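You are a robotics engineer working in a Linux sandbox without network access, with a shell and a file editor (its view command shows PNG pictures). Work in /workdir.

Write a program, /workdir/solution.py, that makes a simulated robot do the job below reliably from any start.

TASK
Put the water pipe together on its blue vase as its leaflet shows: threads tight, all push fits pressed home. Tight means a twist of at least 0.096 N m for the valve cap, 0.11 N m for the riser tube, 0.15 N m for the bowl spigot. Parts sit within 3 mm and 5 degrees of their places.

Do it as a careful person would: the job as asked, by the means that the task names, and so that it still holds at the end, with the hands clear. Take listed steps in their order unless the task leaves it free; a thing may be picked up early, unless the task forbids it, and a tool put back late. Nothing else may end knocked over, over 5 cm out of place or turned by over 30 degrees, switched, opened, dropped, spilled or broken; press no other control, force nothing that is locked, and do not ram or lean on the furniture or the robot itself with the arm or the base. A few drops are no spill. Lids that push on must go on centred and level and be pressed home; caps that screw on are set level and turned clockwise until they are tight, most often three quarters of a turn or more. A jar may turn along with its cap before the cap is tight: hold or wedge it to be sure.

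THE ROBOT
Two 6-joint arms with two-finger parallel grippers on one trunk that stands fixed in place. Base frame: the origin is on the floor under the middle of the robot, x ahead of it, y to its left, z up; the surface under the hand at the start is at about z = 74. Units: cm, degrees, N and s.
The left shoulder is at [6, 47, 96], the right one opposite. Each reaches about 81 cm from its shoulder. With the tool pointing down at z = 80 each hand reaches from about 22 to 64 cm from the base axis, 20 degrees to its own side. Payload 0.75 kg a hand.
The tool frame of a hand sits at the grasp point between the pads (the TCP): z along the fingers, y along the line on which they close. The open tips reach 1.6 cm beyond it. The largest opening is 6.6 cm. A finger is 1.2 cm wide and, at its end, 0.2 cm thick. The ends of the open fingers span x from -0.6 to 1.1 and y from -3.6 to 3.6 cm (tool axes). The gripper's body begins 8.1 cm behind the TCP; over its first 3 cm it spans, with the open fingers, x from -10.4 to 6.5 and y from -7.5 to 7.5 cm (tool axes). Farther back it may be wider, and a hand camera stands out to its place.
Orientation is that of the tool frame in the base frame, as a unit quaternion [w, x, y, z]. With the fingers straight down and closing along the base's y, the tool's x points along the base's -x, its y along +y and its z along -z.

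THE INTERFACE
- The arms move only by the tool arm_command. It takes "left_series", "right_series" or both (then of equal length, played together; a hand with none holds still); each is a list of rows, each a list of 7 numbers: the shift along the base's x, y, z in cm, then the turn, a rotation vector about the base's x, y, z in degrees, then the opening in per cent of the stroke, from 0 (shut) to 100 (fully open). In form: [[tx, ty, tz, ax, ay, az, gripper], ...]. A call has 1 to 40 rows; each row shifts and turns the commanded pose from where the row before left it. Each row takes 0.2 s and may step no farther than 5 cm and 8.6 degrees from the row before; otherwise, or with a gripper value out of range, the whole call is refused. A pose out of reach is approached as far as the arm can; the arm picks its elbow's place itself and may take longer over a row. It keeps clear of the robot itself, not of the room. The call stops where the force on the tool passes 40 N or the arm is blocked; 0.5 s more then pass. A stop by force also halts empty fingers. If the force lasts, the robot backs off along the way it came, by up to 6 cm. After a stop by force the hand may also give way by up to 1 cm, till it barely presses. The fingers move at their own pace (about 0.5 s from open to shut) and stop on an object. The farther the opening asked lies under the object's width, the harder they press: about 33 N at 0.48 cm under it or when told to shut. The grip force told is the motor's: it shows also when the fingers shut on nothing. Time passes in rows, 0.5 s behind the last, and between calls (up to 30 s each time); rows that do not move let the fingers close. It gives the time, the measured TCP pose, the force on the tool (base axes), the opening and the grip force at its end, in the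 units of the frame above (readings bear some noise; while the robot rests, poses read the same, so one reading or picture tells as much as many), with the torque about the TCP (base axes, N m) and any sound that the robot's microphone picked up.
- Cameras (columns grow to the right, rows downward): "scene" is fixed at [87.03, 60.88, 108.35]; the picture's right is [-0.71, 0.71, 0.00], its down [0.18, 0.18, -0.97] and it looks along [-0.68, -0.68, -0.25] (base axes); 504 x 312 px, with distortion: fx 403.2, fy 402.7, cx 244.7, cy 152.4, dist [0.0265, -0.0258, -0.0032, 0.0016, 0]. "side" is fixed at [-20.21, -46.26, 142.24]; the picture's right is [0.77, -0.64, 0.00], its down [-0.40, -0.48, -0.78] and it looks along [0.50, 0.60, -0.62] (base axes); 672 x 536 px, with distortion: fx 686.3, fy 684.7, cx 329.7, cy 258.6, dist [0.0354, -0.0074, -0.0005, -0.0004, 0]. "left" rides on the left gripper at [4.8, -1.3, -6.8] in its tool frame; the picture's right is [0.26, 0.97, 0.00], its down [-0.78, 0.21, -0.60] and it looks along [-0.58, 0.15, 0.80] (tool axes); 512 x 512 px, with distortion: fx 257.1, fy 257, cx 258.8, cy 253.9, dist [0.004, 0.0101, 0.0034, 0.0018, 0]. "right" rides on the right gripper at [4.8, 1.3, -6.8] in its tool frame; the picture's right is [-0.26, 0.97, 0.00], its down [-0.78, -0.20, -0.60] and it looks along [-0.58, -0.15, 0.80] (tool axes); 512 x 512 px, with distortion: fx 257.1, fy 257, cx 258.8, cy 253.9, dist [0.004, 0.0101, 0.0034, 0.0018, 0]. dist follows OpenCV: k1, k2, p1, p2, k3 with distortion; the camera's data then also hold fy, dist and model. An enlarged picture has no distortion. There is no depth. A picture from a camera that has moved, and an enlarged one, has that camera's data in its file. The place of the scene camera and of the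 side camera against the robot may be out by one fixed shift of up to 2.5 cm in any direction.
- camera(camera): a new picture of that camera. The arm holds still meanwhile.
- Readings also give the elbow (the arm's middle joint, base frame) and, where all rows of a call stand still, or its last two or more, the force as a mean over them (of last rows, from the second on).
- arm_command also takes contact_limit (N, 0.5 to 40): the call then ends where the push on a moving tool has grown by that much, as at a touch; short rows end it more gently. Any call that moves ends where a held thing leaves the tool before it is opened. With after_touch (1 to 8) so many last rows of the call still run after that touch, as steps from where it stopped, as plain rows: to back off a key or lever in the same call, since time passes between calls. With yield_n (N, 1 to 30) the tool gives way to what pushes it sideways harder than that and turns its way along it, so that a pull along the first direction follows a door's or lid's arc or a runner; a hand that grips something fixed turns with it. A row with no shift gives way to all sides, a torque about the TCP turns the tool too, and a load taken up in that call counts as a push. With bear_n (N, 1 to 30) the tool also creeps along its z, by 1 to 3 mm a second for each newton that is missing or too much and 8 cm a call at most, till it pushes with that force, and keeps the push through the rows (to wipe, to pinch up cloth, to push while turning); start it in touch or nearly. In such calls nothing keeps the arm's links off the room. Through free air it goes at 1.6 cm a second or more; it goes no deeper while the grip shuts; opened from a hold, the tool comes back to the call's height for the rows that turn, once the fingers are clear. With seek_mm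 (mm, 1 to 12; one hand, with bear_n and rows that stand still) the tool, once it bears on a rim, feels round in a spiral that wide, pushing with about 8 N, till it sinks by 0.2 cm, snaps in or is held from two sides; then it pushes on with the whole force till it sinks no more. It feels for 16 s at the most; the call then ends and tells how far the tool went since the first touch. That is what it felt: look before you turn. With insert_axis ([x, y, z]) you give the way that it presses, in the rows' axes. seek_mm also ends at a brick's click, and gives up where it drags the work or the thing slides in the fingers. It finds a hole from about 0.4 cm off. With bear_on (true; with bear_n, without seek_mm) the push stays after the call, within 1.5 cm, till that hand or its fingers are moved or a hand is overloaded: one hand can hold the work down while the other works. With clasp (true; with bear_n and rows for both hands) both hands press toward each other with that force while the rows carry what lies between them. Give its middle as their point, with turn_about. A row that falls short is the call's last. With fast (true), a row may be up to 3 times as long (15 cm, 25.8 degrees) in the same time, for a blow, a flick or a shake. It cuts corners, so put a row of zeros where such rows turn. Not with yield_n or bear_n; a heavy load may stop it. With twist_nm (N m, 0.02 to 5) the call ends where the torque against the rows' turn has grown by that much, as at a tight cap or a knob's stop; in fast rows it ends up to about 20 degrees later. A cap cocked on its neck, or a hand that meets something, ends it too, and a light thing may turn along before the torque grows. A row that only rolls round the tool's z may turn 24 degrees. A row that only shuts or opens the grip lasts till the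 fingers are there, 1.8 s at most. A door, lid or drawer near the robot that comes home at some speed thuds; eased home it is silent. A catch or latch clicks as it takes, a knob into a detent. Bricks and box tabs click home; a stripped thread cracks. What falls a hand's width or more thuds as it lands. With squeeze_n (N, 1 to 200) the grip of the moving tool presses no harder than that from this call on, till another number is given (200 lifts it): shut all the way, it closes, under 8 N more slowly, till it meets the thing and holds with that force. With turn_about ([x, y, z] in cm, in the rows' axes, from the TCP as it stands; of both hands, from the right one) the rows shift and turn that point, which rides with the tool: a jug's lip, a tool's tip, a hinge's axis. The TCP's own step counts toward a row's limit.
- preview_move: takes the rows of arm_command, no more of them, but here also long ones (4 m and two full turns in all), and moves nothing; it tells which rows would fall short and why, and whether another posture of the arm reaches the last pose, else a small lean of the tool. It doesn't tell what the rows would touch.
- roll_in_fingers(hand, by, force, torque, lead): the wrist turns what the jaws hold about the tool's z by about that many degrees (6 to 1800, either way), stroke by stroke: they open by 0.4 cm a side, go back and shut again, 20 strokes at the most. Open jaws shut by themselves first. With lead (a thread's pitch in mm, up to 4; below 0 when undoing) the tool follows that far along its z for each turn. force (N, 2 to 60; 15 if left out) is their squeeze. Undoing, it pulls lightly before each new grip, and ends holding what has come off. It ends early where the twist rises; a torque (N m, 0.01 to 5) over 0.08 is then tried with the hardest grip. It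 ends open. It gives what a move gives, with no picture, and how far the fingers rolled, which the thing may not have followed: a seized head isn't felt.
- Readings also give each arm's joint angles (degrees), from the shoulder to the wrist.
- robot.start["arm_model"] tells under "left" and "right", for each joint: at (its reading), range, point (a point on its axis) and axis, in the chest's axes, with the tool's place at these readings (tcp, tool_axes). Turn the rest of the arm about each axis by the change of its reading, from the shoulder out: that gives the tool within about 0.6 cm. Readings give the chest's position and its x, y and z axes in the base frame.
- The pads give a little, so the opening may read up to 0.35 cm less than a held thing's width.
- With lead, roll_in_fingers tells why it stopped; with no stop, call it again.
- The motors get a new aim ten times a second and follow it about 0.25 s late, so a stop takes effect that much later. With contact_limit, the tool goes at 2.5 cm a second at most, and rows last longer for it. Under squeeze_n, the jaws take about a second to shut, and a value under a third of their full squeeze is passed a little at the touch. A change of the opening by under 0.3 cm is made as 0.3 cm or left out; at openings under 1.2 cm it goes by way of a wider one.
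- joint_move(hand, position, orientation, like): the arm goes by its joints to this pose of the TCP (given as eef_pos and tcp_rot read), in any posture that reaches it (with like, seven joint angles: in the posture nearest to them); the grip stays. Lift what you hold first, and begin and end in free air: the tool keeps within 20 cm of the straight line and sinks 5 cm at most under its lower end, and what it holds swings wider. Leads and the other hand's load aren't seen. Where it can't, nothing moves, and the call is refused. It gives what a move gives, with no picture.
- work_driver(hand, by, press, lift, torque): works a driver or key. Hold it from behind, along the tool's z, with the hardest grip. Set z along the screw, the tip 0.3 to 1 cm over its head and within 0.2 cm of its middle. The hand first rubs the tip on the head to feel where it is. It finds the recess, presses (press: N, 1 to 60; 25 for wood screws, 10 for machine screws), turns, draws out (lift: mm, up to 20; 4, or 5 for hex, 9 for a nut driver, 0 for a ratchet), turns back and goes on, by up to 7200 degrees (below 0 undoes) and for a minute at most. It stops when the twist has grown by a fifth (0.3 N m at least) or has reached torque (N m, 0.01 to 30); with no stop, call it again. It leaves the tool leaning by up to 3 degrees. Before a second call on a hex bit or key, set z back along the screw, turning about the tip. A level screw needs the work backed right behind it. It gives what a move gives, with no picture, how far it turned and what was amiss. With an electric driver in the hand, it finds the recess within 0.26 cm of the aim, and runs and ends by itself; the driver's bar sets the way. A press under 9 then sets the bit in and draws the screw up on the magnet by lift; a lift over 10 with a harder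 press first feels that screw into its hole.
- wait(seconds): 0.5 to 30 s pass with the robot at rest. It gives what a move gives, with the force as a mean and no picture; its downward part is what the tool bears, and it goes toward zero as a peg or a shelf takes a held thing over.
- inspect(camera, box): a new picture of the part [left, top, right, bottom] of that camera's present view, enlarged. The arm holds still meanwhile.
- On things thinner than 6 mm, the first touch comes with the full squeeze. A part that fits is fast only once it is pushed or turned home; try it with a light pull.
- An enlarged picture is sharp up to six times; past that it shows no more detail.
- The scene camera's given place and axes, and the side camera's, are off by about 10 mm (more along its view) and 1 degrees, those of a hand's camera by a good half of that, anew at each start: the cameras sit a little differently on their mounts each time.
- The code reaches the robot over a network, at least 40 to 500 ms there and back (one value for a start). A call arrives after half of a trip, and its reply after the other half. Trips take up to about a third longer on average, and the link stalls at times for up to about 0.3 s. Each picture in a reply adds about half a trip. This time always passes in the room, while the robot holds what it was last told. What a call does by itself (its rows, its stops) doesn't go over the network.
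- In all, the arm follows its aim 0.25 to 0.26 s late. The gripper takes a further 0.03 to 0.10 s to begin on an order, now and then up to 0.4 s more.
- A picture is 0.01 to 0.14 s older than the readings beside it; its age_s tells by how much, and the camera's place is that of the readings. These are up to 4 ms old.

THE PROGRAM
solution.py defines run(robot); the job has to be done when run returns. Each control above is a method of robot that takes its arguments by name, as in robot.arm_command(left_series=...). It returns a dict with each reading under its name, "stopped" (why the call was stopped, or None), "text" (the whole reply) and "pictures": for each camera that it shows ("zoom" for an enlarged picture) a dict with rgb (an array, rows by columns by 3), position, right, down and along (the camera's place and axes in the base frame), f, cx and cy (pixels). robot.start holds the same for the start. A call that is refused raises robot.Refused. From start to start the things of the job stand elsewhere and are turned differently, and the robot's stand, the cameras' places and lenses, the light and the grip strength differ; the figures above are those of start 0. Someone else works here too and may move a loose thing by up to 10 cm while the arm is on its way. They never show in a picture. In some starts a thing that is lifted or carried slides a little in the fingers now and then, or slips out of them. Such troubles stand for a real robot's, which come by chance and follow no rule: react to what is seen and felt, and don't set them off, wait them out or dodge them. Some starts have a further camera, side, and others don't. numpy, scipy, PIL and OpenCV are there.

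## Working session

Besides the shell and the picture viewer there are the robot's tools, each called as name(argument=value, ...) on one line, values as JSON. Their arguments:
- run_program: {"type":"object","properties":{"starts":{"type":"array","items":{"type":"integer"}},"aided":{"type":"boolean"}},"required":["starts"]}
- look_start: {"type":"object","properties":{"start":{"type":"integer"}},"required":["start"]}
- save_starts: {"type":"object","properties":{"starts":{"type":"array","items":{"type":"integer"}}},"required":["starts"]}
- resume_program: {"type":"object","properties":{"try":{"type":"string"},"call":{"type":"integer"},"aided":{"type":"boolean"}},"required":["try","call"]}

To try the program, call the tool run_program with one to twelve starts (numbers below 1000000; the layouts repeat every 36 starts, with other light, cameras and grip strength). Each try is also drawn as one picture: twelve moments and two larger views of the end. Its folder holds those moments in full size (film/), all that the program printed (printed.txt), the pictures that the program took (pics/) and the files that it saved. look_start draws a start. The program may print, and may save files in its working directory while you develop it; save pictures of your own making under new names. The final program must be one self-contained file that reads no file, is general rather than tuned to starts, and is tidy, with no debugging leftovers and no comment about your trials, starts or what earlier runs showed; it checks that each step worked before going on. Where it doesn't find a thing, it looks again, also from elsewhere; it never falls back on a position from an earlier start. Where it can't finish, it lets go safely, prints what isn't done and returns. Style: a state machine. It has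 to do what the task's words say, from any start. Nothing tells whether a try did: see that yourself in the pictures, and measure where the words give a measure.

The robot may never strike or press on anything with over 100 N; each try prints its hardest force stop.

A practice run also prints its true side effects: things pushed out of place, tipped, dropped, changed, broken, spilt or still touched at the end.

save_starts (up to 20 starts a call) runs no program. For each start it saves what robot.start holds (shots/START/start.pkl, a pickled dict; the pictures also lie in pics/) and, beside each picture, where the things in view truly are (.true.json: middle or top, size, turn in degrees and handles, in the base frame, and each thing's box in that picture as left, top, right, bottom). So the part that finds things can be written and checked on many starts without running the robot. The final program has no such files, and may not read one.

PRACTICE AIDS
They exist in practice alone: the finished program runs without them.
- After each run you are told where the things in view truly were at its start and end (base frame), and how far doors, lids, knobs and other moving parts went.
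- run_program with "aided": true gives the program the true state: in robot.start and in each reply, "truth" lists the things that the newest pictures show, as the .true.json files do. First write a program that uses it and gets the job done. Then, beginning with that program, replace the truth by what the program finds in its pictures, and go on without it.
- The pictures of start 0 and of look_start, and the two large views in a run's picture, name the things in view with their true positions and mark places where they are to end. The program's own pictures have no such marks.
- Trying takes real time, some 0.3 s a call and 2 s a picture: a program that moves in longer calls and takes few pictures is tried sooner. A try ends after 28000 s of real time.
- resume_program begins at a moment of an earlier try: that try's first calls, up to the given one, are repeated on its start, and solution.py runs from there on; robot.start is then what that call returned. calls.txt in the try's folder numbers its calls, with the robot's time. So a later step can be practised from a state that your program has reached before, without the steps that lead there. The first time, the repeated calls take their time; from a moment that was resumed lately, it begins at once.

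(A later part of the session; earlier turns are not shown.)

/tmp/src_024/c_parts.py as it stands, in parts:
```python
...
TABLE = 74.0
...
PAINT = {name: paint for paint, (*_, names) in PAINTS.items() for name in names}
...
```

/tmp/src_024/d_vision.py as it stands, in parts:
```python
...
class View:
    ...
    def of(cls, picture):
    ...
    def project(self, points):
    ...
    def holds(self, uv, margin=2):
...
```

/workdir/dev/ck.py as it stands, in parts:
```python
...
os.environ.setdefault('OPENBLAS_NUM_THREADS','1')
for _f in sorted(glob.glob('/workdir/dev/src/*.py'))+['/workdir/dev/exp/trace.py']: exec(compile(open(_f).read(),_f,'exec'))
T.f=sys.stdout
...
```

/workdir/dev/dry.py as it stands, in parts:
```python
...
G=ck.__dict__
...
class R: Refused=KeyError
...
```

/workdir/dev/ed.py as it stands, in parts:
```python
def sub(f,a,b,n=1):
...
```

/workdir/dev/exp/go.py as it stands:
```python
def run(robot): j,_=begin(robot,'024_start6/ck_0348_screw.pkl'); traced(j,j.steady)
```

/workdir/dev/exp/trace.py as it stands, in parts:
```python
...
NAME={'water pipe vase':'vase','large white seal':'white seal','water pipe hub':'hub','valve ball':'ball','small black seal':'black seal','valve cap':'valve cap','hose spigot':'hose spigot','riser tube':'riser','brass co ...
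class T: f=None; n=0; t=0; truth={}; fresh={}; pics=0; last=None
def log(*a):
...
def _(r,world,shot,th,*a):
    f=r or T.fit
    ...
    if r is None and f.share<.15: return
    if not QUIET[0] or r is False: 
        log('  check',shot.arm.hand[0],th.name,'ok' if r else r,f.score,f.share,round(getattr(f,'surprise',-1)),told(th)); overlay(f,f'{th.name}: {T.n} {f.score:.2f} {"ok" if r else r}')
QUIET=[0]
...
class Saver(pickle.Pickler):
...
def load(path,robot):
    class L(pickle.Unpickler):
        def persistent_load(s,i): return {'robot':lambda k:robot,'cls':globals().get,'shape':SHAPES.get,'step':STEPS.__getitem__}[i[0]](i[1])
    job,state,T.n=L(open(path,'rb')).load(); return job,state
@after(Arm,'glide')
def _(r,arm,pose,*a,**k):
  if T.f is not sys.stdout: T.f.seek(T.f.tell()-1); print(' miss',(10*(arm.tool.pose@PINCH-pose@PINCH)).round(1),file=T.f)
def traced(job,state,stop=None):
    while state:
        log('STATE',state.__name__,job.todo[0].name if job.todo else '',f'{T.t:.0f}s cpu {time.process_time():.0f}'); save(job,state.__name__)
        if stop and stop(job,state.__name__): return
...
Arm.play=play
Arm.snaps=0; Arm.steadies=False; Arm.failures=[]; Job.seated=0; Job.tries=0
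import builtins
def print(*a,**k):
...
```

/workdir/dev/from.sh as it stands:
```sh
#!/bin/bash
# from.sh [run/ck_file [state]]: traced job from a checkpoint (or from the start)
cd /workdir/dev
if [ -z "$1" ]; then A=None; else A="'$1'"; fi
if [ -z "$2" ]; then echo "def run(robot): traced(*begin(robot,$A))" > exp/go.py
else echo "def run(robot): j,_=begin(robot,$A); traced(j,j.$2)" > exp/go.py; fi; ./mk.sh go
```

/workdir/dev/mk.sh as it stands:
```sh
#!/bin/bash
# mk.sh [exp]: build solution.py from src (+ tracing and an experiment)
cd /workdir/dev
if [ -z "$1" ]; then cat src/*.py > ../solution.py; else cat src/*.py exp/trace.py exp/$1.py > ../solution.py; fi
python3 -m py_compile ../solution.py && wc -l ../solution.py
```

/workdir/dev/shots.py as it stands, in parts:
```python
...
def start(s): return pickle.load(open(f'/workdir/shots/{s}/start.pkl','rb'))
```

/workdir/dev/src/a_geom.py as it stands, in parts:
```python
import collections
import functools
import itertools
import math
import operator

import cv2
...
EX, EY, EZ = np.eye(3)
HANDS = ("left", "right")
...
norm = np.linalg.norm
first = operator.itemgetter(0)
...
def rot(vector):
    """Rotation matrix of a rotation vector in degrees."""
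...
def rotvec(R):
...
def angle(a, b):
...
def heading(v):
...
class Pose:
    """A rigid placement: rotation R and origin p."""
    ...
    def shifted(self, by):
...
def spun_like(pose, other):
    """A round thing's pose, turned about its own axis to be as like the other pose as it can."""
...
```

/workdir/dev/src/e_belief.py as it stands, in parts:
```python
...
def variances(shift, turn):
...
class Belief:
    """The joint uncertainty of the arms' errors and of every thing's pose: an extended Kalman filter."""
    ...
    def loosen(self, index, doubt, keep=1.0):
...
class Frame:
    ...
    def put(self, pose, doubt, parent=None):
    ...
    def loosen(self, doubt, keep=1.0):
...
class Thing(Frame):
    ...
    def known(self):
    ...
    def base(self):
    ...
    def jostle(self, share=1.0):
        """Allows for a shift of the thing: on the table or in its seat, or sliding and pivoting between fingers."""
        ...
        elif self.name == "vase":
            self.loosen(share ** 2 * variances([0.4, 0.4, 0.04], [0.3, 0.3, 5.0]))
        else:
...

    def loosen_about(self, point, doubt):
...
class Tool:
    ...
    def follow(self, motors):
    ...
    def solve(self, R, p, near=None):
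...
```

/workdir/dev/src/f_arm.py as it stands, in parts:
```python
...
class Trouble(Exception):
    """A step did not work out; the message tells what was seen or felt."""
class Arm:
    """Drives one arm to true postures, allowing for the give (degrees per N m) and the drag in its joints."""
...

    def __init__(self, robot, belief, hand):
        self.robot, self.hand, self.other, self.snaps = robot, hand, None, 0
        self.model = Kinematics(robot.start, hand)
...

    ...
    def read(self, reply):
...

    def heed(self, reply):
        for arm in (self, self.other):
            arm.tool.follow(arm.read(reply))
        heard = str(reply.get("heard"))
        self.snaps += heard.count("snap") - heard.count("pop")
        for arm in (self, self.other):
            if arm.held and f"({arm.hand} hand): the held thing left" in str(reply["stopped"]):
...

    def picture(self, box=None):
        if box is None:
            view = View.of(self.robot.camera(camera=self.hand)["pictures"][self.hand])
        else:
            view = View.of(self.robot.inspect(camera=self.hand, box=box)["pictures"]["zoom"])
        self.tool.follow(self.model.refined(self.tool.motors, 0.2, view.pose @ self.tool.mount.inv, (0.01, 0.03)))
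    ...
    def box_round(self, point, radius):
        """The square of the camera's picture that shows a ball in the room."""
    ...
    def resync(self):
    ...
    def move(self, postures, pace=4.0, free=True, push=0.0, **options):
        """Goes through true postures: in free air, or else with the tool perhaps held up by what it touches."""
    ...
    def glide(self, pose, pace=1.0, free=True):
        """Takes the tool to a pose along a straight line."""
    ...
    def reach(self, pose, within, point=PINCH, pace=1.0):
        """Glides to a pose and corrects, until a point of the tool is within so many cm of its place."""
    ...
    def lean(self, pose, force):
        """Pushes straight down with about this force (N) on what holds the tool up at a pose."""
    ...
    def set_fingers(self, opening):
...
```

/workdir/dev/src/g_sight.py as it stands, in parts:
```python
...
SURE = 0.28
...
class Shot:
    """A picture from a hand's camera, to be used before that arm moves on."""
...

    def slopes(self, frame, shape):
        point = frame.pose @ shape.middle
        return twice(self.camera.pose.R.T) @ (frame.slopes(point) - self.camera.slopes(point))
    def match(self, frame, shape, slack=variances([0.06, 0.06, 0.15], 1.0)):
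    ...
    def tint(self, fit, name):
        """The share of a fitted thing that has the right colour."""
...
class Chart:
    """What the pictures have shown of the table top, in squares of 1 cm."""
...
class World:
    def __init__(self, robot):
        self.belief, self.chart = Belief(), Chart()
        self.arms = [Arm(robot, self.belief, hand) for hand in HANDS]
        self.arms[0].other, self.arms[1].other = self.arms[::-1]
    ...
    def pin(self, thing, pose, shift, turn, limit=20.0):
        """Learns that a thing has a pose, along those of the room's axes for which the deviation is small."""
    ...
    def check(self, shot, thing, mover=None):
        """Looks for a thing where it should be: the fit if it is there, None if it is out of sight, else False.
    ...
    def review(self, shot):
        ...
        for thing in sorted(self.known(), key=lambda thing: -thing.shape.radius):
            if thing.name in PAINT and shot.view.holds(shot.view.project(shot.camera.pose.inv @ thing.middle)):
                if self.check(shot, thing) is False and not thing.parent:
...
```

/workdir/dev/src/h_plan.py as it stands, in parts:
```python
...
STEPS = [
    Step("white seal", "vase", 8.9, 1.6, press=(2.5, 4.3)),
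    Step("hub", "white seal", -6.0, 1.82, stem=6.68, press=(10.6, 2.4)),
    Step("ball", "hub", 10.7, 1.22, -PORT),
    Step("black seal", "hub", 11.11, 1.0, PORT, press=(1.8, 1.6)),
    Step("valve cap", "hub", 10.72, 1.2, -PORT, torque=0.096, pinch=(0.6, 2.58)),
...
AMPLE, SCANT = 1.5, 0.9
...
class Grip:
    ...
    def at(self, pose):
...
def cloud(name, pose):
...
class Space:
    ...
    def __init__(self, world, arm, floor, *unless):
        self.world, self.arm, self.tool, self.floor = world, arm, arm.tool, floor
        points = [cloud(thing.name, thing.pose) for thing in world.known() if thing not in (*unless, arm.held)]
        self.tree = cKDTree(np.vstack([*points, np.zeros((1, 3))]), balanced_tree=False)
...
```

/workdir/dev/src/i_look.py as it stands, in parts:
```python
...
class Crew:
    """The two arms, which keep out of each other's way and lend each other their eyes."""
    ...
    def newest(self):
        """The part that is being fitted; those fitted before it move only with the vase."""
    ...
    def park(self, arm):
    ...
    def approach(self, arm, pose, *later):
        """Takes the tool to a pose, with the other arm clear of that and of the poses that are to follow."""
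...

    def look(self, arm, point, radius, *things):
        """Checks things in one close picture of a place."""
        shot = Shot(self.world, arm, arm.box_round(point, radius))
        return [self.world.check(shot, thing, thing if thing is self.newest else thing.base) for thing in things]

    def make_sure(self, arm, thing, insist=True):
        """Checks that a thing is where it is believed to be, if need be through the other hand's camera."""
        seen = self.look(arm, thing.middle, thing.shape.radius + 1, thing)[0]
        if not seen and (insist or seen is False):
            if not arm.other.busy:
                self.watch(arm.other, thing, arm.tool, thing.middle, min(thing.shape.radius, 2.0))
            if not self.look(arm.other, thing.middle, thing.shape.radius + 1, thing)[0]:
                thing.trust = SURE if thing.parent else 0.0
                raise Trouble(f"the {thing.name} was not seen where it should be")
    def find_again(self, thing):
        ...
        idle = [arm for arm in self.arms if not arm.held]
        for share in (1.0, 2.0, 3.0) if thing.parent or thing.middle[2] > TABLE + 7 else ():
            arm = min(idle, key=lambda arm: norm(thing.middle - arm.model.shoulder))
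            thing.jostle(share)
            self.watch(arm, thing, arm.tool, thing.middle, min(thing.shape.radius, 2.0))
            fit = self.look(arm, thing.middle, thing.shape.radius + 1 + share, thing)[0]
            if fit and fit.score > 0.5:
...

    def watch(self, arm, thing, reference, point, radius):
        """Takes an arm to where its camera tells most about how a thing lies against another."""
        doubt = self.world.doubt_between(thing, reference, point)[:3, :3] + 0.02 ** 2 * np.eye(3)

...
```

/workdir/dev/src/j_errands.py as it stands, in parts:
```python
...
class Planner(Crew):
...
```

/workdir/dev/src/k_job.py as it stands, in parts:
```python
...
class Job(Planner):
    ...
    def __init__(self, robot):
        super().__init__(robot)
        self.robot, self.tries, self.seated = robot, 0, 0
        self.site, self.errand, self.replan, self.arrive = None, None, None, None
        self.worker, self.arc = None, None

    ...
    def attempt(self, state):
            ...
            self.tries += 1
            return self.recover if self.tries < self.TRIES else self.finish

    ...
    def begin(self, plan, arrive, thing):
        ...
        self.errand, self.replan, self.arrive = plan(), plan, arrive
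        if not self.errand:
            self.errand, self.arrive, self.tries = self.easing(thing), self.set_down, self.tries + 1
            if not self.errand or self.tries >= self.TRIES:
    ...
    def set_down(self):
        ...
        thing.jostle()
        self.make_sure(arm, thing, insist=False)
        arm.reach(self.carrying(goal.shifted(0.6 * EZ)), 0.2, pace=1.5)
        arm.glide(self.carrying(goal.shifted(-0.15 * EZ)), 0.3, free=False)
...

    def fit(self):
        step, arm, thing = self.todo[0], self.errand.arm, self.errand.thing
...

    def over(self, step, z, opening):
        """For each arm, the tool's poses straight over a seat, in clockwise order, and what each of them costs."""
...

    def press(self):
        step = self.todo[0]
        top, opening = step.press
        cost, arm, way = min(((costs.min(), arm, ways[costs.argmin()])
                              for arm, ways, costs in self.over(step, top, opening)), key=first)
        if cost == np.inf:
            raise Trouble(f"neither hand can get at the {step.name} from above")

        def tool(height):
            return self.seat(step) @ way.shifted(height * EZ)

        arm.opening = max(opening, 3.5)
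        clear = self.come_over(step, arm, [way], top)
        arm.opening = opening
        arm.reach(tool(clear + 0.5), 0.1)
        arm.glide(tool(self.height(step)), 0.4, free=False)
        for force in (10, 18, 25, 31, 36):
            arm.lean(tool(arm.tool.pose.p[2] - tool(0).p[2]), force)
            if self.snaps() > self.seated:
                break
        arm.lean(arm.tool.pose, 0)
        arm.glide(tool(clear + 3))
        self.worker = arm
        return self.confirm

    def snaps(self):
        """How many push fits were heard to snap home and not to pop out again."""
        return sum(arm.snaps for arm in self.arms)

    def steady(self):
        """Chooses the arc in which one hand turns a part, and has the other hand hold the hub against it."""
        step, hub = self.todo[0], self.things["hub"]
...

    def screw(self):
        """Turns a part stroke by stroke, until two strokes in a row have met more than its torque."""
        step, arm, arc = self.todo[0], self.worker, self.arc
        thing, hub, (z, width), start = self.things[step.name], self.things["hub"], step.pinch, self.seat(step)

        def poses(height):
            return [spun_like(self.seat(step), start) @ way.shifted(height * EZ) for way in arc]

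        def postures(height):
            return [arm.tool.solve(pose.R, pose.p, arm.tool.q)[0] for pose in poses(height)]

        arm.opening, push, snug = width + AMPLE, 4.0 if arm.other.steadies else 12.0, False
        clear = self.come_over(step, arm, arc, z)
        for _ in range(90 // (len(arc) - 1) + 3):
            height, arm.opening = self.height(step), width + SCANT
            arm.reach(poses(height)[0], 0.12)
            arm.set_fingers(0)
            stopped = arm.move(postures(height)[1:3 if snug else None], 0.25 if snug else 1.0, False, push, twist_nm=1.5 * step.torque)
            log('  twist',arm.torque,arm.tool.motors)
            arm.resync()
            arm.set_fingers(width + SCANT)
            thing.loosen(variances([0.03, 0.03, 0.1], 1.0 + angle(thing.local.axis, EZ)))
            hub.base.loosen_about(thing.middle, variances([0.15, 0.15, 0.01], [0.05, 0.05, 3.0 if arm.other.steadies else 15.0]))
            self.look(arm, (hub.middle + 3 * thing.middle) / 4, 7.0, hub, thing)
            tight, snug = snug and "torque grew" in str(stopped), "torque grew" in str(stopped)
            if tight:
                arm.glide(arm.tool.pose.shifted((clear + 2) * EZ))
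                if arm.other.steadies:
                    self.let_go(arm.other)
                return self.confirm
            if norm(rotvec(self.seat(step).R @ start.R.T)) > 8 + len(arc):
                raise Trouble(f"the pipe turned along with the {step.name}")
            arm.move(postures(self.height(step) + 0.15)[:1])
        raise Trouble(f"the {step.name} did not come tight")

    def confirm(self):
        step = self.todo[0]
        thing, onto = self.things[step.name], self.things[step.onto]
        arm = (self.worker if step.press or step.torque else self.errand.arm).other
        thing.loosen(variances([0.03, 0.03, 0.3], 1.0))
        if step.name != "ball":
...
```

View /tmp/m.png

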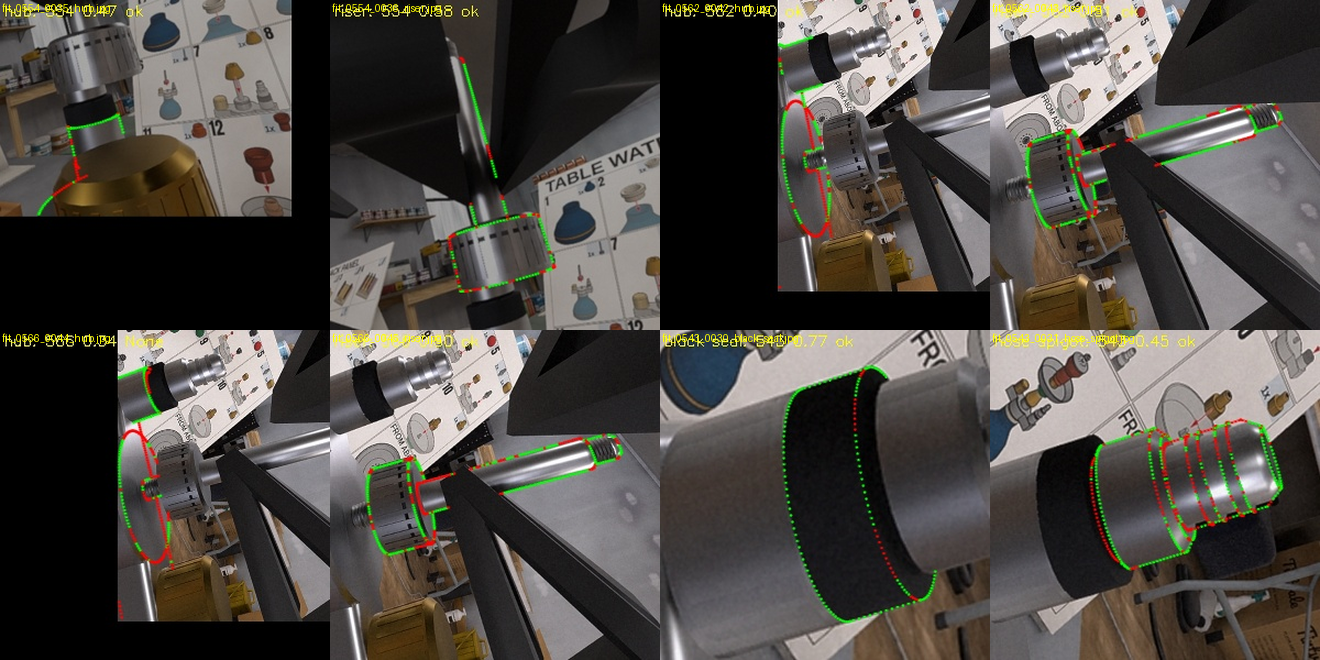

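```bash
cd /workdir/dev
sed -n '/^def search/,$p' src/d_vision.py
```

```text
def search(view, shape, pose, reach, blockers=(), keep=1):
    """The best places for a shape within reach cm across the line of sight, as (score, pose)."""
    middle = pose @ shape.middle
    small = view.shrunk(view.f / max(norm(middle), 2.5 * shape.radius) * min(shape.radius, 2.5) / 22)
    outline = Outline(small, shape, pose, blockers, 2.0)
    pixels = int(np.clip(reach * small.f / middle[2], 2, 150))
    score = slide(small, outline, pixels)
    v, u = np.nonzero(score >= cv2.dilate(score, np.ones((7, 7), np.uint8)))
    value = score[v, u] - 0.04 * ((u - pixels) ** 2 + (v - pixels) ** 2) / pixels ** 2
    found = []
    for i in np.argsort(-value)[:keep]:
        ray = small.ray(small.project(middle) + [u[i] - pixels, v[i] - pixels])
        found.append((float(value[i]), pose.turned(swing(middle, ray), np.zeros(3))))
    return found


def edges_near(view, outline, reach, most=5):
    """For each outline point, the offsets (pixels) of the clearest edges along its normal, and their clearness."""
    steps = np.arange(-reach - 4, reach + 5)
    across = outline.uv[:, None] + outline.normal[:, None] * steps[:, None]
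    along = outline.normal[:, None, ::-1] * [1, -1]
    lines = [sample(view.tone, across + k * along) for k in outline.breadth * np.array([-1, -0.5, 0, 0.5, 1])]
    mean = sum(lines) / 5
    rise = (mean[:, 2:] - mean[:, :-2]) / 2
    slope = np.sqrt((rise ** 2).mean(2))
    low, mid, high = slope[:, 2:-4], slope[:, 3:-3] + 1e-6, slope[:, 4:-2]
    own = np.clip(mid - (rise[:, 3:-3] * (rise[:, :-6] + rise[:, 6:])).mean(2) / (2 * mid), 1e-3, mid + 1e-3)
    askew = (((lines[4] - lines[0])[:, 4:-4] / (2 * outline.breadth)) ** 2).mean(2)
    clear = ((mid >= low) & (mid > high)) / (1 + (2.0 * view.grain / own) ** 4 + 0.35 / own + 8 * askew / mid ** 2)
    offset = steps[4:-4] + np.clip(0.5 * (high - low) / np.maximum(2 * mid - low - high, 1e-6), -0.5, 0.5)
    best = np.argsort(-clear * np.exp(-0.3 * (offset / reach) ** 2), 1)[:, :most]
    return np.take_along_axis(offset, best, 1), np.take_along_axis(clear, best, 1)


class Fit:
    """A shape drawn onto the edges of a view, starting from a guess whose covariance is doubt (cm, degrees)."""

    def __init__(self, view, shape, guess, blockers, doubt, begin=None):
        self.view, self.shape, self.pose, self.blockers = view, shape, begin or guess, blockers
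        self.score, self.share, self.root, self.rest = 0.0, 0.0, np.zeros((6, 6)), np.zeros(6)
        prior = np.linalg.inv(doubt)
        size = view.f / max((guess @ shape.middle)[2], 3.0) * min(shape.radius, 2.5)
        self.fine = max(1.0, size / 110)
        for width in (size / 18, size / 40, size / 80, 0):
            if not self.improve(max(width, self.fine), guess, prior):
                self.score = 0.0
                break

    def improve(self, width, guess, prior):
        outline = self.outline = Outline(self.view, self.shape, self.pose, self.blockers, max(3.0, 1.5 * width))
        if len(outline.uv) < 8:
            return False
        offset, clear = edges_near(self.view, outline, int(2.5 * width) + 1)
        X, n = outline.points, outline.normal
        pull = np.c_[n, -(n * X[:, :2]).sum(1) / X[:, 2]] * self.view.f / X[:, 2:]
        J = np.c_[pull, np.radians(cross(X - self.pose @ self.shape.middle, pull))]
        strayed = difference(self.pose, guess, self.shape.middle)
        change = np.zeros(6)
        for scale in np.linspace(width, max(0.6 * width, self.fine), 6):
            votes = clear * np.exp(-0.5 * (((J @ change)[:, None] - offset) / scale) ** 2) + 1e-9
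            aim = (votes ** 2 * offset).sum(1) / (votes ** 2).sum(1)
            weight = outline.weight * votes.max(1) * min(1.0, 40.0 / len(X)) / (0.7 * scale) ** 2
            H, g = J.T @ (J * weight[:, None]), J.T @ (weight * aim)
            change = np.linalg.solve(H + prior, g - prior @ strayed)
        self.pose = nudged(self.pose, change, self.shape.middle)
        self.agreement = votes.max(1)
        self.score = float((self.agreement * outline.weight).sum() / (outline.weight.sum() + 2.0))
        self.share = outline.share
        self.root = np.linalg.cholesky(H + 1e-6 * np.eye(6)).T
        self.rest = np.linalg.solve(self.root.T, g - H @ change)
        return True

    def weakest(self):
        """The least agreement among the halves of the outline, and among its lengthwise and crosswise edges."""
        uv = self.outline.uv - self.outline.uv.mean(0)
        axes = np.linalg.svd(uv, full_matrices=False)[2]
        halves = [*(axes @ uv.T > 0), abs(self.outline.normal @ axes[0]) > 0.7]
        return min(self.agreement[part].sum() / (part.sum() + 0.1) for half in halves for part in (half, ~half))

    def misfit(self, pose):
        """Six numbers, in standard deviations, that tell how badly another pose suits the same edges."""
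        if self.shape.round:
            pose = spun_like(pose, self.pose)
        return self.root @ difference(pose, self.pose, self.shape.middle) - self.rest


def find(view, shape, guess, blockers, doubt):
    """The best fit of a shape anywhere that the doubt about the guess allows."""
    blockers = [blocker for blocker in blockers if in_line(shape, guess, *blocker)]
    middle = guess @ shape.middle
    sight, swung = unit(middle), doubt[:3, 3:] @ np.linalg.inv(doubt[3:, 3:])
    loose = np.sqrt(np.diag(doubt[:3, :3] - 0.97 * swung @ doubt[3:, :3]).max())
    unlike = math.hypot(math.sqrt(sight @ doubt[:3, :3] @ sight) / norm(middle), math.radians(np.diag(doubt)[3:].max() ** 0.5))
    count = int((unlike * max(shape.radius, 2.5) / 0.09) ** 2)
    random, fits = np.random.default_rng(0), []
    for scale in (1.5, 0.4, 0.15, 0.05) if count > 40 else (1.5,):
        changes = random.multivariate_normal(np.zeros(6), scale * doubt, min(count, 24 if scale > 1 else 12))
        along = changes[:, 3:] @ swung.T
        changes[:, :3] = along + np.outer((changes[:, :3] - along) @ sight, sight)
        around = guess if scale > 0.3 else fits[0].pose
        starts = sorted((found for change in [np.zeros(6), *changes] for found in search(
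            view, shape, nudged(around, change, shape.middle), 3 * loose * min(scale, 1) ** 0.5, blockers, 2)), key=first)
        fits += [Fit(view, shape, guess, blockers, doubt, pose) for score, pose in starts[-3:] if score >= starts[-1][0] - 0.1]
        fits.sort(key=lambda fit: -fit.score)
        if fits[0].score > 0.62:
            break
    return fits[0]
```

```bash
cd /workdir/dev; cat ed.py; cat > /tmp/p.py <<'E'
import sys; sys.path.insert(0,'/workdir/dev')
from ed import *
# --- sounds
sub('f','''    def __init__(self, robot, belief, hand):
        self.robot, self.hand, self.other, self.snaps = robot, hand, None, 0''','''    def __init__(self, robot, belief, sounds, hand):
        self.robot, self.sounds, self.hand, self.other = robot, sounds, hand, None''')
sub('f','''    def heed(self, reply):
        for arm in (self, self.other):
            arm.tool.follow(arm.read(reply))
        heard = str(reply.get("heard"))
        self.snaps += heard.count("snap") - heard.count("pop")
''','''    def listen(self, reply):
        self.sounds.update(re.findall("snap|pop", str(reply.get("heard"))))
        return reply

    def heed(self, reply):
        for arm in (self, self.other):
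            arm.tool.follow(arm.read(reply))
        self.listen(reply)
''')
sub('f','View.of(self.robot.camera(camera=self.hand)["pictures"]','View.of(self.listen(self.robot.camera(camera=self.hand))["pictures"]')
sub('f','View.of(self.robot.inspect(camera=self.hand, box=box)["pictures"]','View.of(self.listen(self.robot.inspect(camera=self.hand, box=box))["pictures"]')
sub('g','''        self.belief, self.chart = Belief(), Chart()
        self.arms = [Arm(robot, self.belief, hand) for hand in HANDS]''','''        self.belief, self.chart, self.sounds = Belief(), Chart(), collections.Counter()
        self.arms = [Arm(robot, self.belief, self.sounds, hand) for hand in HANDS]''')
sub('a','import math\n','import math\nimport re\n')
sub('a','import collections\n','import collections\nimport contextlib\n')
# --- round shapes have no spin to search
sub('d','''    middle = guess @ shape.middle
    sight, swung =''','''    if shape.round:
        spin = np.outer(*[np.r_[0, 0, 0, guess.axis]] * 2)
        doubt = (np.eye(6) - spin) @ doubt @ (np.eye(6) - spin) + 9 * spin
    middle = guess @ shape.middle
    sight, swung =''')
sub('g','''    def slopes(self, frame, shape):
        point =''','''    def shows(self, point):
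        point = self.camera.pose.inv @ point
        return point[2] > 1 and self.view.holds(self.view.project(point))

    def slopes(self, frame, shape):
        point =''')
sub('g','shot.view.holds(shot.view.project(shot.camera.pose.inv @ thing.middle))','shot.shows(thing.middle)')
sub('h','''        points = [cloud(thing.name, thing.pose) for thing in world.known() if thing not in (*unless, arm.held)]''',
'''        things = [thing for thing in world.things.values() if thing.known or thing.base.name == "vase" and thing.sightings]
        points = [cloud(thing.name, thing.pose) for thing in things if thing not in (*unless, arm.held)]''')
sub('i','''    def look(self, arm, point, radius, *things):
        """Checks things in one close picture of a place."""
        shot = Shot(self.world, arm, arm.box_round(point, radius))
        return [self.world.check(shot, thing, thing if thing is self.newest else thing.base) for thing in things]
''','''    def pipe(self):
        """The vase and the parts that are fast on it, those that show most clearly first."""
        parts = [thing for thing in self.world.known() if thing.base.name == "vase" and thing is not self.newest]
        return sorted(parts, key=lambda part: (PAINT[part.name] == "steel", -part.shape.radius))

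    def look(self, arm, thing, margin=1.0):
        """Checks a thing in a close picture."""
        shot = Shot(self.world, arm, arm.box_round(thing.middle, thing.shape.radius + margin))
        return self.world.check(shot, thing, thing if thing is self.newest else thing.base)

    def look_at_pipe(self, arm, point=None, radius=None):
        """Checks the pipe and then the newest part, in a picture of one place or of it all; gives both verdicts."""
        vase = self.things["vase"]
        if point is None:
            point, radius = (vase.pose.p + self.newest.middle) / 2, norm(vase.pose.p - self.newest.middle) / 2 + 2
        shot = Shot(self.world, arm, arm.box_round(point, radius))
        fits = [self.world.check(shot, part, None if PAINT[part.name] == "steel" and part.name != "hub" else vase)
                for part in self.pipe() if part.name == self.todo[0].onto or part.name != "ball" and shot.shows(part.middle)]
        return any(fits) or (False if False in fits else None), self.world.check(shot, self.newest, self.newest)
''')
sub('i','seen = self.look(arm, thing.middle, thing.shape.radius + 1, thing)[0]','seen = self.look(arm, thing)')
sub('i','if not self.look(arm.other, thing.middle, thing.shape.radius + 1, thing)[0]:\n                thing.trust = SURE if thing.parent else 0.0','if not self.look(arm.other, thing):\n                lost = thing if thing is self.newest else thing.base\n                lost.trust = SURE if lost.parent or lost.name == "vase" else 0.0')
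sub('i','''        for share in (1.0, 2.0, 3.0) if thing.parent or thing.middle[2] > TABLE + 7 else ():''','''        for share in (1, 3, 7) if thing.name == "vase" else (1, 2, 3) if thing.parent or thing.middle[2] > TABLE + 7 else ():''')
sub('i','''            self.watch(arm, thing, arm.tool, thing.middle, min(thing.shape.radius, 2.0))
            fit = self.look(arm, thing.middle, thing.shape.radius + 1 + share, thing)[0]''','''            self.watch(arm, thing, arm.tool)
            fit = self.look(arm, thing, 1 + share)''')
sub('i','self.watch(arm.other, thing, arm.tool, thing.middle, min(thing.shape.radius, 2.0))','self.watch(arm.other, thing, arm.tool)')
sub('i','''    def watch(self, arm, thing, reference, point, radius):
        """Takes an arm to where its camera tells most about how a thing lies against another."""
''','''    def watch(self, arm, thing, reference, point=None):
        """Takes an arm to where its camera tells most about how a thing lies against another."""
        point, radius = thing.middle if point is None else point, min(thing.shape.radius, 2.0)
''')
s=open('/workdir/dev/src/k_job.py').read()
a=s.index('    def fit(self):'); b=s.index('    def over(self')
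s=s[:a]+'''    def attach(self, step, height, shift, tilt):
        """Takes a part to sit this high over its seat, give or take a shift (cm) and a tilt (degrees)."""
        thing = self.things[step.name]
        pose = spun_like(self.seat(step) @ Pose(p=height * EZ), thing.pose)
        thing.put(pose, variances([shift, shift, 3 * shift], [tilt, tilt, 30]), self.things[step.onto])
        self.world.pin(thing, pose, 99, [99, 99, 1])

    def fit(self):
        step, arm, thing, vase = self.todo[0], self.errand.arm, self.errand.thing, self.things["vase"]

        def tool(height):
            return self.carrying(self.seat(step) @ Pose(p=height * EZ))

        def inspect(camera):
            low, high = self.seat(step) @ ((step.mouth - 2) * EZ), thing.pose @ (thing.shape.height * EZ)
            return self.look_at_pipe(camera, (low + high) / 2, max(norm(high - low) / 2, min(thing.shape.radius, 4)) + 1.5)

        foot = (step.mouth - step.entry) * EZ
        self.approach(arm, tool(step.mouth + 2.5), tool(0))
        thing.jostle()
        vase.jostle(0.5)
        seen = [inspect(arm)]
        for height in (step.mouth + 1.0, step.entry + 0.5):
            self.watch(arm.other, thing, self.things[step.onto], self.seat(step) @ ((step.mouth + 1) * EZ))
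            seen += [self.look_at_pipe(arm.other), inspect(arm.other)]
            for each, fits in zip((vase, thing), zip(*seen)):
                if not any(fits) and (len(seen) > 3 or None not in fits[1:]):
                    each.trust = SURE
                    raise Trouble(f"the {each.name} was not seen where it should be")
            arm.reach(tool(height), 0.15, thing.local @ foot)
        thing.jostle(0.15)
        inspect(arm)
        inspect(arm.other)
        arm.reach(tool(step.entry + 0.3), 0.07, thing.local @ foot)
        for depth in (0.17,) if step.name == "ball" else (min(0.6, step.entry), step.entry - 0.15):
            arm.glide(tool(step.entry - depth), min(0.3 + depth / 4, 0.6), free=False)
            thing.jostle(0.3)
            vase.jostle(0.1)
            inspect(arm.other)
            if step.name != "ball" and self.height(step) > step.entry - 0.1:
                raise Trouble(f"the {thing.name} did not go in")
        self.attach(step, self.height(step) if step.press or step.torque else 0, 0.06, 1.5)
        self.let_go(arm)
        vase.jostle(0.3)
        inspect(arm.other)
        self.worker = arm
        return self.choose

    def fasten(self):
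        step = self.target = self.todo[0]
        return self.press if step.press else self.steady if step.torque else self.confirm

'''+s[b:]
a=s.index('    def press(self):'); b=s.index('    def steady(self')
s=s[:a]+'''    def press(self):
        """Pushes a part home with the fingertips, harder and harder until it is heard to snap."""
        step = self.target
        top, opening = step.press
        cost, arm, way = min(((costs.min(), arm, ways[costs.argmin()])
                              for arm, ways, costs in self.over(step, top, opening)), key=first)
        if cost == np.inf:
            raise Trouble(f"neither hand can get at the {step.name} from above")

        def tool(height):
            return self.seat(step) @ way.shifted(height * EZ)

        arm.opening = max(opening, 3.5)
        clear = self.come_over(step, arm, [way], top)
        arm.opening = opening
        arm.reach(tool(clear + 0.5), 0.1)
        arm.glide(tool(self.height(step)), 0.4, free=False)
        for force in (10, 18, 25, 31, 36, 41, 45):
            if arm.lean(tool(arm.tool.pose.p[2] - tool(0).p[2]), force) or arm.force[2] > 31 or self.unsnapped() <= 0:
                break
        arm.lean(arm.tool.pose, 0)
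        arm.glide(tool(clear + 3))
        self.worker = arm
        return self.confirm

    def unsnapped(self):
        """How many of the push fits so far were not heard to snap home, or were heard to pop out again."""
        fits = sum(bool(step.press) for step in STEPS if step not in self.todo[1:])
        return fits - self.world.sounds["snap"] + self.world.sounds["pop"]

'''+s[b:]
a=s.index('    def screw(self):')
s=s[:a]+'''    def screw(self):
        """Turns a part stroke by stroke, until two strokes in a row have ended at more than its torque."""
        step, arm, arc = self.todo[0], self.worker, self.arc
        thing, vase, (z, width), start = self.things[step.name], self.things["vase"], step.pinch, self.seat(step)

        def tool(turn, height):
            return spun_like(self.seat(step), start) @ Pose(rot(-EZ * turn)) @ arc[0].shifted(height * EZ)

        def twist(turn, height, push=0.0):
            pose = tool(turn, height)
            arm.move([arm.tool.solve(pose.R, pose.p, arm.tool.q)[0]], 1.0, False, push)
            return arm.torque[2]

        def stroke(height, stiff):
            turn, twists = 0, [0.0]
            while turn < 15 * len(arc) - 15 and stiff < 9:
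                turn += 5 if stiff else 15 - turn % 15
                twists.append(twist(turn, height, 12.0 + self.tries if stiff and not arm.other.steadies else 4.0) - idle)
                stiff = stiff + 1 if twists[-1] > 0.07 else 0
                if min(twists[-2:]) > step.torque + 0.05:
                    return min(twists[-2:])
            return 0.0

        arm.opening, ends = width + AMPLE, [0.0]
        clear = self.come_over(step, arm, arc, z)
        idle = np.mean([twist(turn, clear + 2.5) for turn in range(8, 40, 7)])
        log('IDLE',idle)
        for _ in range(90 // (len(arc) - 1) + 4):
            arm.opening = width + SCANT
            arm.reach(tool(0, self.height(step)), 0.12)
            arm.set_fingers(0)
            if abs(arm.width - width + 0.15) > 0.4:
                raise Trouble(f"the fingers closed to {arm.width} cm at the {step.name}")
            ends.append(stroke(self.height(step), int(ends[-1] > 0)))
            log('STROKE',ends[-1])
            arm.resync()
            arm.set_fingers(width + SCANT)
            thing.loosen(variances([0.03, 0.03, 0.1], 1.0 + angle(thing.local.axis, EZ)))
            vase.loosen_about(thing.middle, variances([0.2, 0.2, 0.01], [0.05, 0.05, 4.0 if arm.other.steadies else 12.0]))
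            self.look_at_pipe(arm)
            if min(ends[-2:]) > 0:
                print(f"The {step.name} took a twist of {max(ends[-2:]):.2f} N m.")
                arm.glide(arm.tool.pose.shifted((clear + 2) * EZ))
                if arm.other.steadies:
                    self.let_go(arm.other)
                return self.confirm
            if norm(rotvec(self.seat(step).R @ start.R.T)) > 8 + len(arc):
                raise Trouble(f"the pipe turned along with the {step.name}")
            twist(0, self.height(step) + 0.15)
        raise Trouble(f"the {step.name} did not come tight")

    def in_place(self, step):
        """Whether a part is seen to sit on its seat; of the ball only the colour shows."""
        thing, arm = self.things[step.name], self.worker.other
        thing.loosen(variances([0.1, 0.1, 0.3], 3.0))
        self.things["vase"].jostle(0.4)
        self.worker.claims = []
        for camera in (self.worker, arm, None, None)[step.name != "ball":]:
            if camera is None:
                self.watch(arm, thing, self.things[step.onto])
            if step.name == "ball":
                shot = Shot(self.world, camera or arm, (camera or arm).box_round(thing.middle, 2.0))
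                log('TINT',shot.tint(shot.match(thing, thing.shape), thing.name))
                if shot.tint(shot.match(thing, thing.shape), thing.name) > 0.3:
                    return True
            elif all(self.look_at_pipe(arm, thing.middle - EZ, thing.shape.radius + 3)):
                log('CONFIRM',step.name,self.height(step),angle(thing.local.axis, EZ),self.unsnapped())
                if self.entered(step) and self.height(step) < 0.22 and angle(thing.local.axis, EZ) < 4.5:
                    return True
        return False

    def confirm(self):
        """Checks a step by ear and eye. A push beside the pipe's axis may lever the white seal out, so the hub is pressed again."""
        step, levered = self.todo[0], self.things["hub"].parent and not self.things["riser"].parent
        if self.unsnapped() > 0 and self.presses < 4 and (step.press or levered):
            again = step.press and not (levered and self.world.sounds["pop"] and self.target is step)
            self.target, self.presses = step if again else STEPS[1], self.presses + 1
            return self.press
        if not self.in_place(step):
            self.newest.trust = SURE
            raise Trouble(f"the {step.name} was not seen to sit in its place")
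        if self.unsnapped() > 0 and step.press:
            print(f"The {step.name} sits in its place, but a snap was missed.")
            self.world.sounds["snap"] += self.unsnapped()
        self.attach(step, 0.0, 0.015, 0.25)
        self.todo.pop(0)
        self.tries, self.presses, self.worker.failures, self.worker.other.failures = 0, 0, [], []
        return self.choose

    # ------------------------------------------------------------ getting out of trouble, and ending

    def recover(self):
        """Frees empty fingers and backs each hand out to where it began its close work."""
        if self.floor > TABLE:
            return self.survey
        for arm in sorted(self.arms, key=lambda arm: arm.steadies):
            arm.resync()
            claims, arm.claims = arm.claims, []
            if arm.steadies:
                self.let_go(arm)
            elif claims:
                arm.failures.append(arm.tool.at(claims[-1]))
                if not arm.held:
                    arm.set_fingers(arm.width + 0.8)
                arm.glide(arm.tool.at(claims[0]), free=False)
        if self.newest.base.name == "vase":
            self.things["vase"].trust = SURE
        return self.choose

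    def give_up(self):
        """Backs the hands out and puts down what they hold."""
        with contextlib.suppress(Trouble, self.robot.Refused):
            self.recover()
        for arm in self.arms * 3:
            with contextlib.suppress(Trouble, self.robot.Refused):
                self.errand = arm.held and self.clearing(arm.held)
                if self.errand and not self.errand.onward:
                    self.set_down()
        return self.finish

    def finish(self):
        for arm in self.arms:
            with contextlib.suppress(Trouble, self.robot.Refused):
                self.park(arm)
        print("Not done: " + ", ".join(step.name for step in self.todo) if self.todo else "The water pipe is put together.")


def run(robot):
    Job(robot).run()
'''
s=s.replace('return self.recover if self.tries < self.TRIES else self.finish','return self.recover if self.tries < self.TRIES else self.give_up')
s=s.replace('''        if not self.errand:
            return self.finish''','''        if not self.errand:
            return self.give_up''')
s=s.replace('self.robot, self.tries, self.seated = robot, 0, 0','self.robot, self.tries, self.presses = robot, 0, 0').replace('self.worker, self.arc = None, None','self.worker, self.target, self.arc = self.arms[0], None, None')
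s=s.replace('''        self.make_sure(arm, thing, insist=False)
        return clear''','''        thing.base.jostle(0.4)
        if not all(self.look_at_pipe(arm)):
            self.make_sure(arm, thing, insist=False)
        return clear''')
open('/workdir/dev/src/k_job.py','w').write(s)
E
python3 /tmp/p.py; cat dry.py; head -30 src/a_geom.py
```

```text
def sub(f,a,b,n=1):
    f='/workdir/dev/'+(f if '/' in f else 'src/'+[x for x in __import__('os').listdir('/workdir/dev/src') if x.startswith(f+'_')][0])
    s=open(f).read(); assert s.count(a)>=1,(f,a); assert n==0 or s.count(a)==1,('many',a); open(f,'w').write(s.replace(a,b))
"""Dry run from a checkpoint: perfect arms, no pictures."""
from ck import *
import ck
G=ck.__dict__
def play(arm,aims,pace,**k):
    T.n+=1; arm.aim=aims[-1]; m=arm.tool.motors
    if sys._getframe(1).f_code.co_name=='lean': arm.snaps+=1; return
    for _ in range(4): m=m+arm.aim-arm.lead(m)
    arm.tool.follow(m); e=J.errand
    arm.width=max(arm.opening,sys._getframe(2).f_locals['grip'].width if sys._getframe(2).f_code.co_name=='grasp' else arm.width if arm.busy else 0)
    return 'torque grew' if 'twist_nm' in k else None
Arm.play=play
class F: score=.8; share=.9
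Crew.look=lambda s,arm,p,r,*th: [F]*len(th)
Crew.search=lambda *a:0
class R: Refused=KeyError
G['save']=lambda *a:0
if __name__=='__main__':
    J,state=load('/workdir/runs/'+sys.argv[1],R()); J.robot=R()
    traced(J,getattr(J,sys.argv[2] if len(sys.argv)>2 else state))
import collections
import contextlib
import functools
import itertools
import math
import re
import operator

import cv2
import numpy as np
from scipy import ndimage
from scipy.sparse.csgraph import dijkstra
from scipy.spatial import ConvexHull, cKDTree
from scipy.spatial.distance import cdist
from scipy.spatial.transform import Rotation

# ---------------------------------------------------------------- geometry

EX, EY, EZ = np.eye(3)
HANDS = ("left", "right")
OTHER = {"left": "right", "right": "left"}
norm = np.linalg.norm
first = operator.itemgetter(0)
price = operator.attrgetter("cost")


def unit(v):
    v = np.asarray(v, float)
    return v / np.maximum(norm(v, axis=-1, keepdims=True), 1e-12)
```

```bash
cd /workdir/dev; cat > /tmp/p.py <<'E'
import sys; sys.path.insert(0,'/workdir/dev')
from ed import *
sub('a','import re\nimport operator\n','import operator\nimport re\n')
sub('e','variances([0.4, 0.4, 0.04], [0.3, 0.3, 5.0])','variances([0.4, 0.4, 0.01], [0.05, 0.05, 5.0])')
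sub('exp/trace.py',"job,state,T.n=L(open(path,'rb')).load(); return job,state","""job,state,T.n=L(open(path,'rb')).load()
    if not hasattr(job.world,'sounds'):
        done=[s for s in STEPS if s not in job.todo]; job.presses=0; job.target=None; job.worker=job.arms[0]
        job.world.sounds=job.arms[0].sounds=job.arms[1].sounds=collections.Counter(snap=sum(bool(s.press) for s in done))
        for s in done: job.attach(s,0,.015,.25)
        if done: job.things['vase'].jostle(.5)
    return job,state""")
sub('exp/trace.py',"Arm.snaps=0; Arm.steadies=False; Arm.failures=[]; Job.seated=0; Job.tries=0","Arm.steadies=False; Arm.failures=[]; Job.tries=0")
sub('exp/trace.py',"    if not QUIET[0] or r is False: \n","""    if th.base.name=='vase' and th is not J[0].newest and r is not False and sys._getframe(2).f_code.co_name in('<listcomp>','look_at_pipe'):
        T.pipe.append(f"{th.name[:3]}{'' if r else '?'}{int(f.score*100)}"+(f"!{f.surprise:.0f}" if getattr(f,'surprise',0)>8 else '')); return
    if T.pipe:
        h=world.things['hub']; h=h if h.parent and h is not J[0].newest else world.things['vase']; t=T.fresh.get(h.name) or T.fresh.get('vase')
        log('  pipe',*T.pipe,h.middle[:2],f"{heading(h.pose.R[:,0]):.0f}",*((t['centre'],t['yaw'],f"t{t['tilt']}") if t else ())); T.pipe=[]
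    if not QUIET[0] or r is False: \n""")
sub('exp/trace.py',"class T: f=None;","J=[None]\nclass T: pipe=[]; f=None;")
sub('exp/trace.py',"def traced(job,state,stop=None):\n","def traced(job,state,stop=None):\n    J[0]=job\n")
sub('./dry.py',"arm.snaps+=1","arm.sounds['snap']+=1")
sub('./dry.py',"Crew.look=lambda s,arm,p,r,*th: [F]*len(th)","""Crew.look=lambda *a: F
def lap(s,*a):
    if sys._getframe(1).f_code.co_name=='in_place': s.attach(s.todo[0],0,.02,.3)
    return True,F
Crew.look_at_pipe=lap
class FS:
    def __init__(s,*a): pass
    def match(s,*a): return F
    def tint(s,*a): return 1
G['Shot']=FS""")
sub('./dry.py',"    return 'torque grew' if 'twist_nm' in k else None","    if sys._getframe(2).f_code.co_name=='screw' and not arm.opening: arm.width=J.todo[0].pinch[1]\n    arm.torque=np.array([0,0,.4*(arm.opening==0)])")
import re
s=open('/workdir/dev/dry.py').read(); open('/workdir/dev/dry.py','w').write(re.sub(r'\bJ\b','JJ',s))
E
python3 /tmp/p.py; cat ck.py | head; python3 dry.py 024_start6/ck_0348_screw.pkl steady | grep -v "^[0-9]* STATE" | cut -c1-150 | tail -40
```

```text
import glob,os,sys,time
os.environ.setdefault('OPENBLAS_NUM_THREADS','1')
for _f in sorted(glob.glob('/workdir/dev/src/*.py'))+['/workdir/dev/exp/trace.py']: exec(compile(open(_f).read(),_f,'exec'))
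T.f=sys.stdout
def job_of(p): return load('/workdir/runs/'+p,None)[0]
import json
def load_pic(path):
    p=json.load(open(path[:-4]+'.json')); p={k:(np.array(v) if isinstance(v,list) else v) for k,v in p.items()}
    p['rgb']=cv2.imread(path)[...,::-1].copy(); return p
def shot_of(job,hand,path):
368 STROKE 0.4
The valve cap took a twist of 0.40 N m.
372 CONFIRM valve cap 0.0 0.0 0
372 ERRAND right hose spigot 14.92 fit [0.   3.35] tilts 13.34 96.22
378 ERRAND right hose spigot 6.66 fit [0.   3.35] tilts 13.34 96.22
395 CONFIRM hose spigot 0.0 0.0 -1
395 ERRAND right riser 7.72 fit [0. 3.] tilts 29.21 72.18
401 ERRAND right riser 3.99 fit [-0.  3.] tilts 29.21 72.18
418 IDLE 0.0
422 STROKE 0.4
427 STROKE 0.4
The riser took a twist of 0.40 N m.
429 CONFIRM riser 0.0 0.0 -1
429 ERRAND right collar 4.32 fit [0.  1.5] tilts 23.84 24.18
435 ERRAND right collar 1.94 fit [-0.   1.5] tilts 23.84 24.18
445 CONFIRM collar 0.0 0.0 -1
445 ERRAND right bead 2.33 fit [0.  1.7] tilts 0.04 0.26
451 ERRAND right bead 1.42 fit [0.  1.7] tilts 0.04 0.26
461 CONFIRM bead 0.0 0.0 -1
461 ERRAND right dish 6.84 fit [5.5  1.05] tilts 32.91 33.18
467 ERRAND right dish 2.04 fit [5.5  1.05] tilts 32.91 33.18
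477 CONFIRM dish 0.0 0.0 -1
477 ERRAND right bowl spigot 6.15 fit [0.  2.2] tilts 36.03 36.18
484 ERRAND right bowl spigot 2.31 fit [-0.   2.2] tilts 36.03 36.18
494 HOLD 5.75 [ 4.11  0.   11.55] [-0.48 -0.82 -0.31]
505 IDLE 0.0
509 STROKE 0.4
514 STROKE 0.4
The bowl spigot took a twist of 0.40 N m.
518 CONFIRM bowl spigot 0.0 0.0 -1
518 ERRAND right orange seal 3.07 fit [0.  1.6] tilts 0.06 0.26
524 ERRAND right orange seal 2.29 fit [0.  1.6] tilts 0.06 0.26
540 CONFIRM orange seal 0.0 0.0 -2
540 ERRAND right head 3.21 fit [0.   4.55] tilts 11.97 12.18
546 ERRAND right head 1.66 fit [0.   4.55] tilts 11.97 12.18
562 CONFIRM head 0.0 0.0 -3
562 ERRAND right lid 3.82 fit [0.  2.8] tilts 12.07 12.18
569 ERRAND right lid 1.93 fit [0.  2.8] tilts 12.07 12.18
585 CONFIRM lid 0.0 0.0 -4
The water pipe is put together.
```

```bash
cd /workdir/dev; cat > /tmp/p.py <<'E'
import sys; sys.path.insert(0,'/workdir/dev')
from ed import *
sub('k','''but a snap was missed.")
            self.world''','''but a snap was missed.")
        if self.unsnapped() < 0 or step.press:
            self.world''')
E
python3 /tmp/p.py; cat > sm <<'E'
#!/bin/bash
# sm run [pattern]: event summary
W=${W:-160} /workdir/dev/lg "$1" "${2:-.}" | grep "PRINT\|CONFIRM\|ERRAND\|HOLD\|IDLE\|STROKE [0-9].[0-9][0-9]\|TINT\|heard\|STOP\|Error\|File\|STATE \(fini\|give\|make\|offer\|set_\)" | sed -e 's/\[[^]]*\] F /F/' -e 's/ w [0-9. ]*{/ {/'
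E
chmod +x sm; ./from.sh 024_start6/ck_0348_screw.pkl steady
```

```text
2534 ../solution.py
```

resume_program(try="024_start6", call=348, aided=true)

```text
start 6: the program ran to its end; ended at 1408 s after 518 calls; force stops 0; side effects: none; picture: runs/032_start6/film.png
truly, at the start (base frame, cm): water pipe vase middle [40.8, -13.7, 79.2], turned -88.0 degrees; valve ball middle [38.5, 5.5, 76.8], turned -90.0 degrees; brass collar middle [57.4, -13.8, 75.3], turned 17.0 degrees; green stem bead middle [35.8, -40.1, 75.5], turned -179.0 degrees; coal dish middle [53.2, -31.2, 74.8], turned 87.0 degrees; coal lid middle [39.1, -26.6, 75.6], turned -111.0 degrees; large white seal middle [48.1, -2.7, 75.2], turned 95.0 degrees; water pipe hub middle [50.0, 9.4, 76.6], turned 72.0 degrees; valve cap middle [55.7, -4.0, 75.0], turned -15.0 degrees; small black seal middle [53.1, 19.0, 74.9], turned -11.0 degrees; hose spigot middle [24.7, -38.2, 74.9], turned -95.0 degrees; riser tube middle [22.6, -17.3, 75.0], turned 115.0 degrees; bowl spigot middle [27.5, 15.9, 75.4], turned -9.0 degrees; orange bowl seal middle [42.4, -35.4, 75.0], turned -72.0 degrees; clay pipe head middle [26.9, -29.3, 76.6], turned -14.0 degrees; oak cap rail middle [40.5, 24.9, 75.3], turned 0.0 degrees
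truly, at the end (base frame, cm): water pipe vase middle [40.9, -13.0, 79.2], turned 176.0 degrees; brass collar middle [57.4, -13.8, 75.3], turned 17.0 degrees; green stem bead middle [35.8, -40.1, 75.5], turned -179.0 degrees; coal dish middle [53.2, -31.2, 74.8], turned 87.0 degrees; coal lid middle [39.1, -26.6, 75.6], turned -111.0 degrees; large white seal middle [40.9, -13.0, 84.2], turned -148.0 degrees; water pipe hub middle [40.9, -13.0, 83.0], turned -127.0 degrees; valve cap middle [43.3, -9.7, 88.6], turned 141.0 degrees; small black seal middle [38.4, -16.2, 88.9], turned 97.0 degrees; hose spigot middle [38.4, -16.2, 90.6], turned 141.0 degrees; riser tube middle [40.9, -13.0, 91.8], turned 23.0 degrees; bowl spigot middle [27.5, 15.9, 75.4], turned -9.0 degrees; orange bowl seal middle [42.4, -35.4, 75.0], turned -72.0 degrees; clay pipe head middle [26.9, -29.3, 76.6], turned -14.0 degrees; dome stud middle [27.9, 39.2, 76.8], turned -90.0 degrees; dome stud middle [23.1, 43.0, 76.8], turned -90.0 degrees
```

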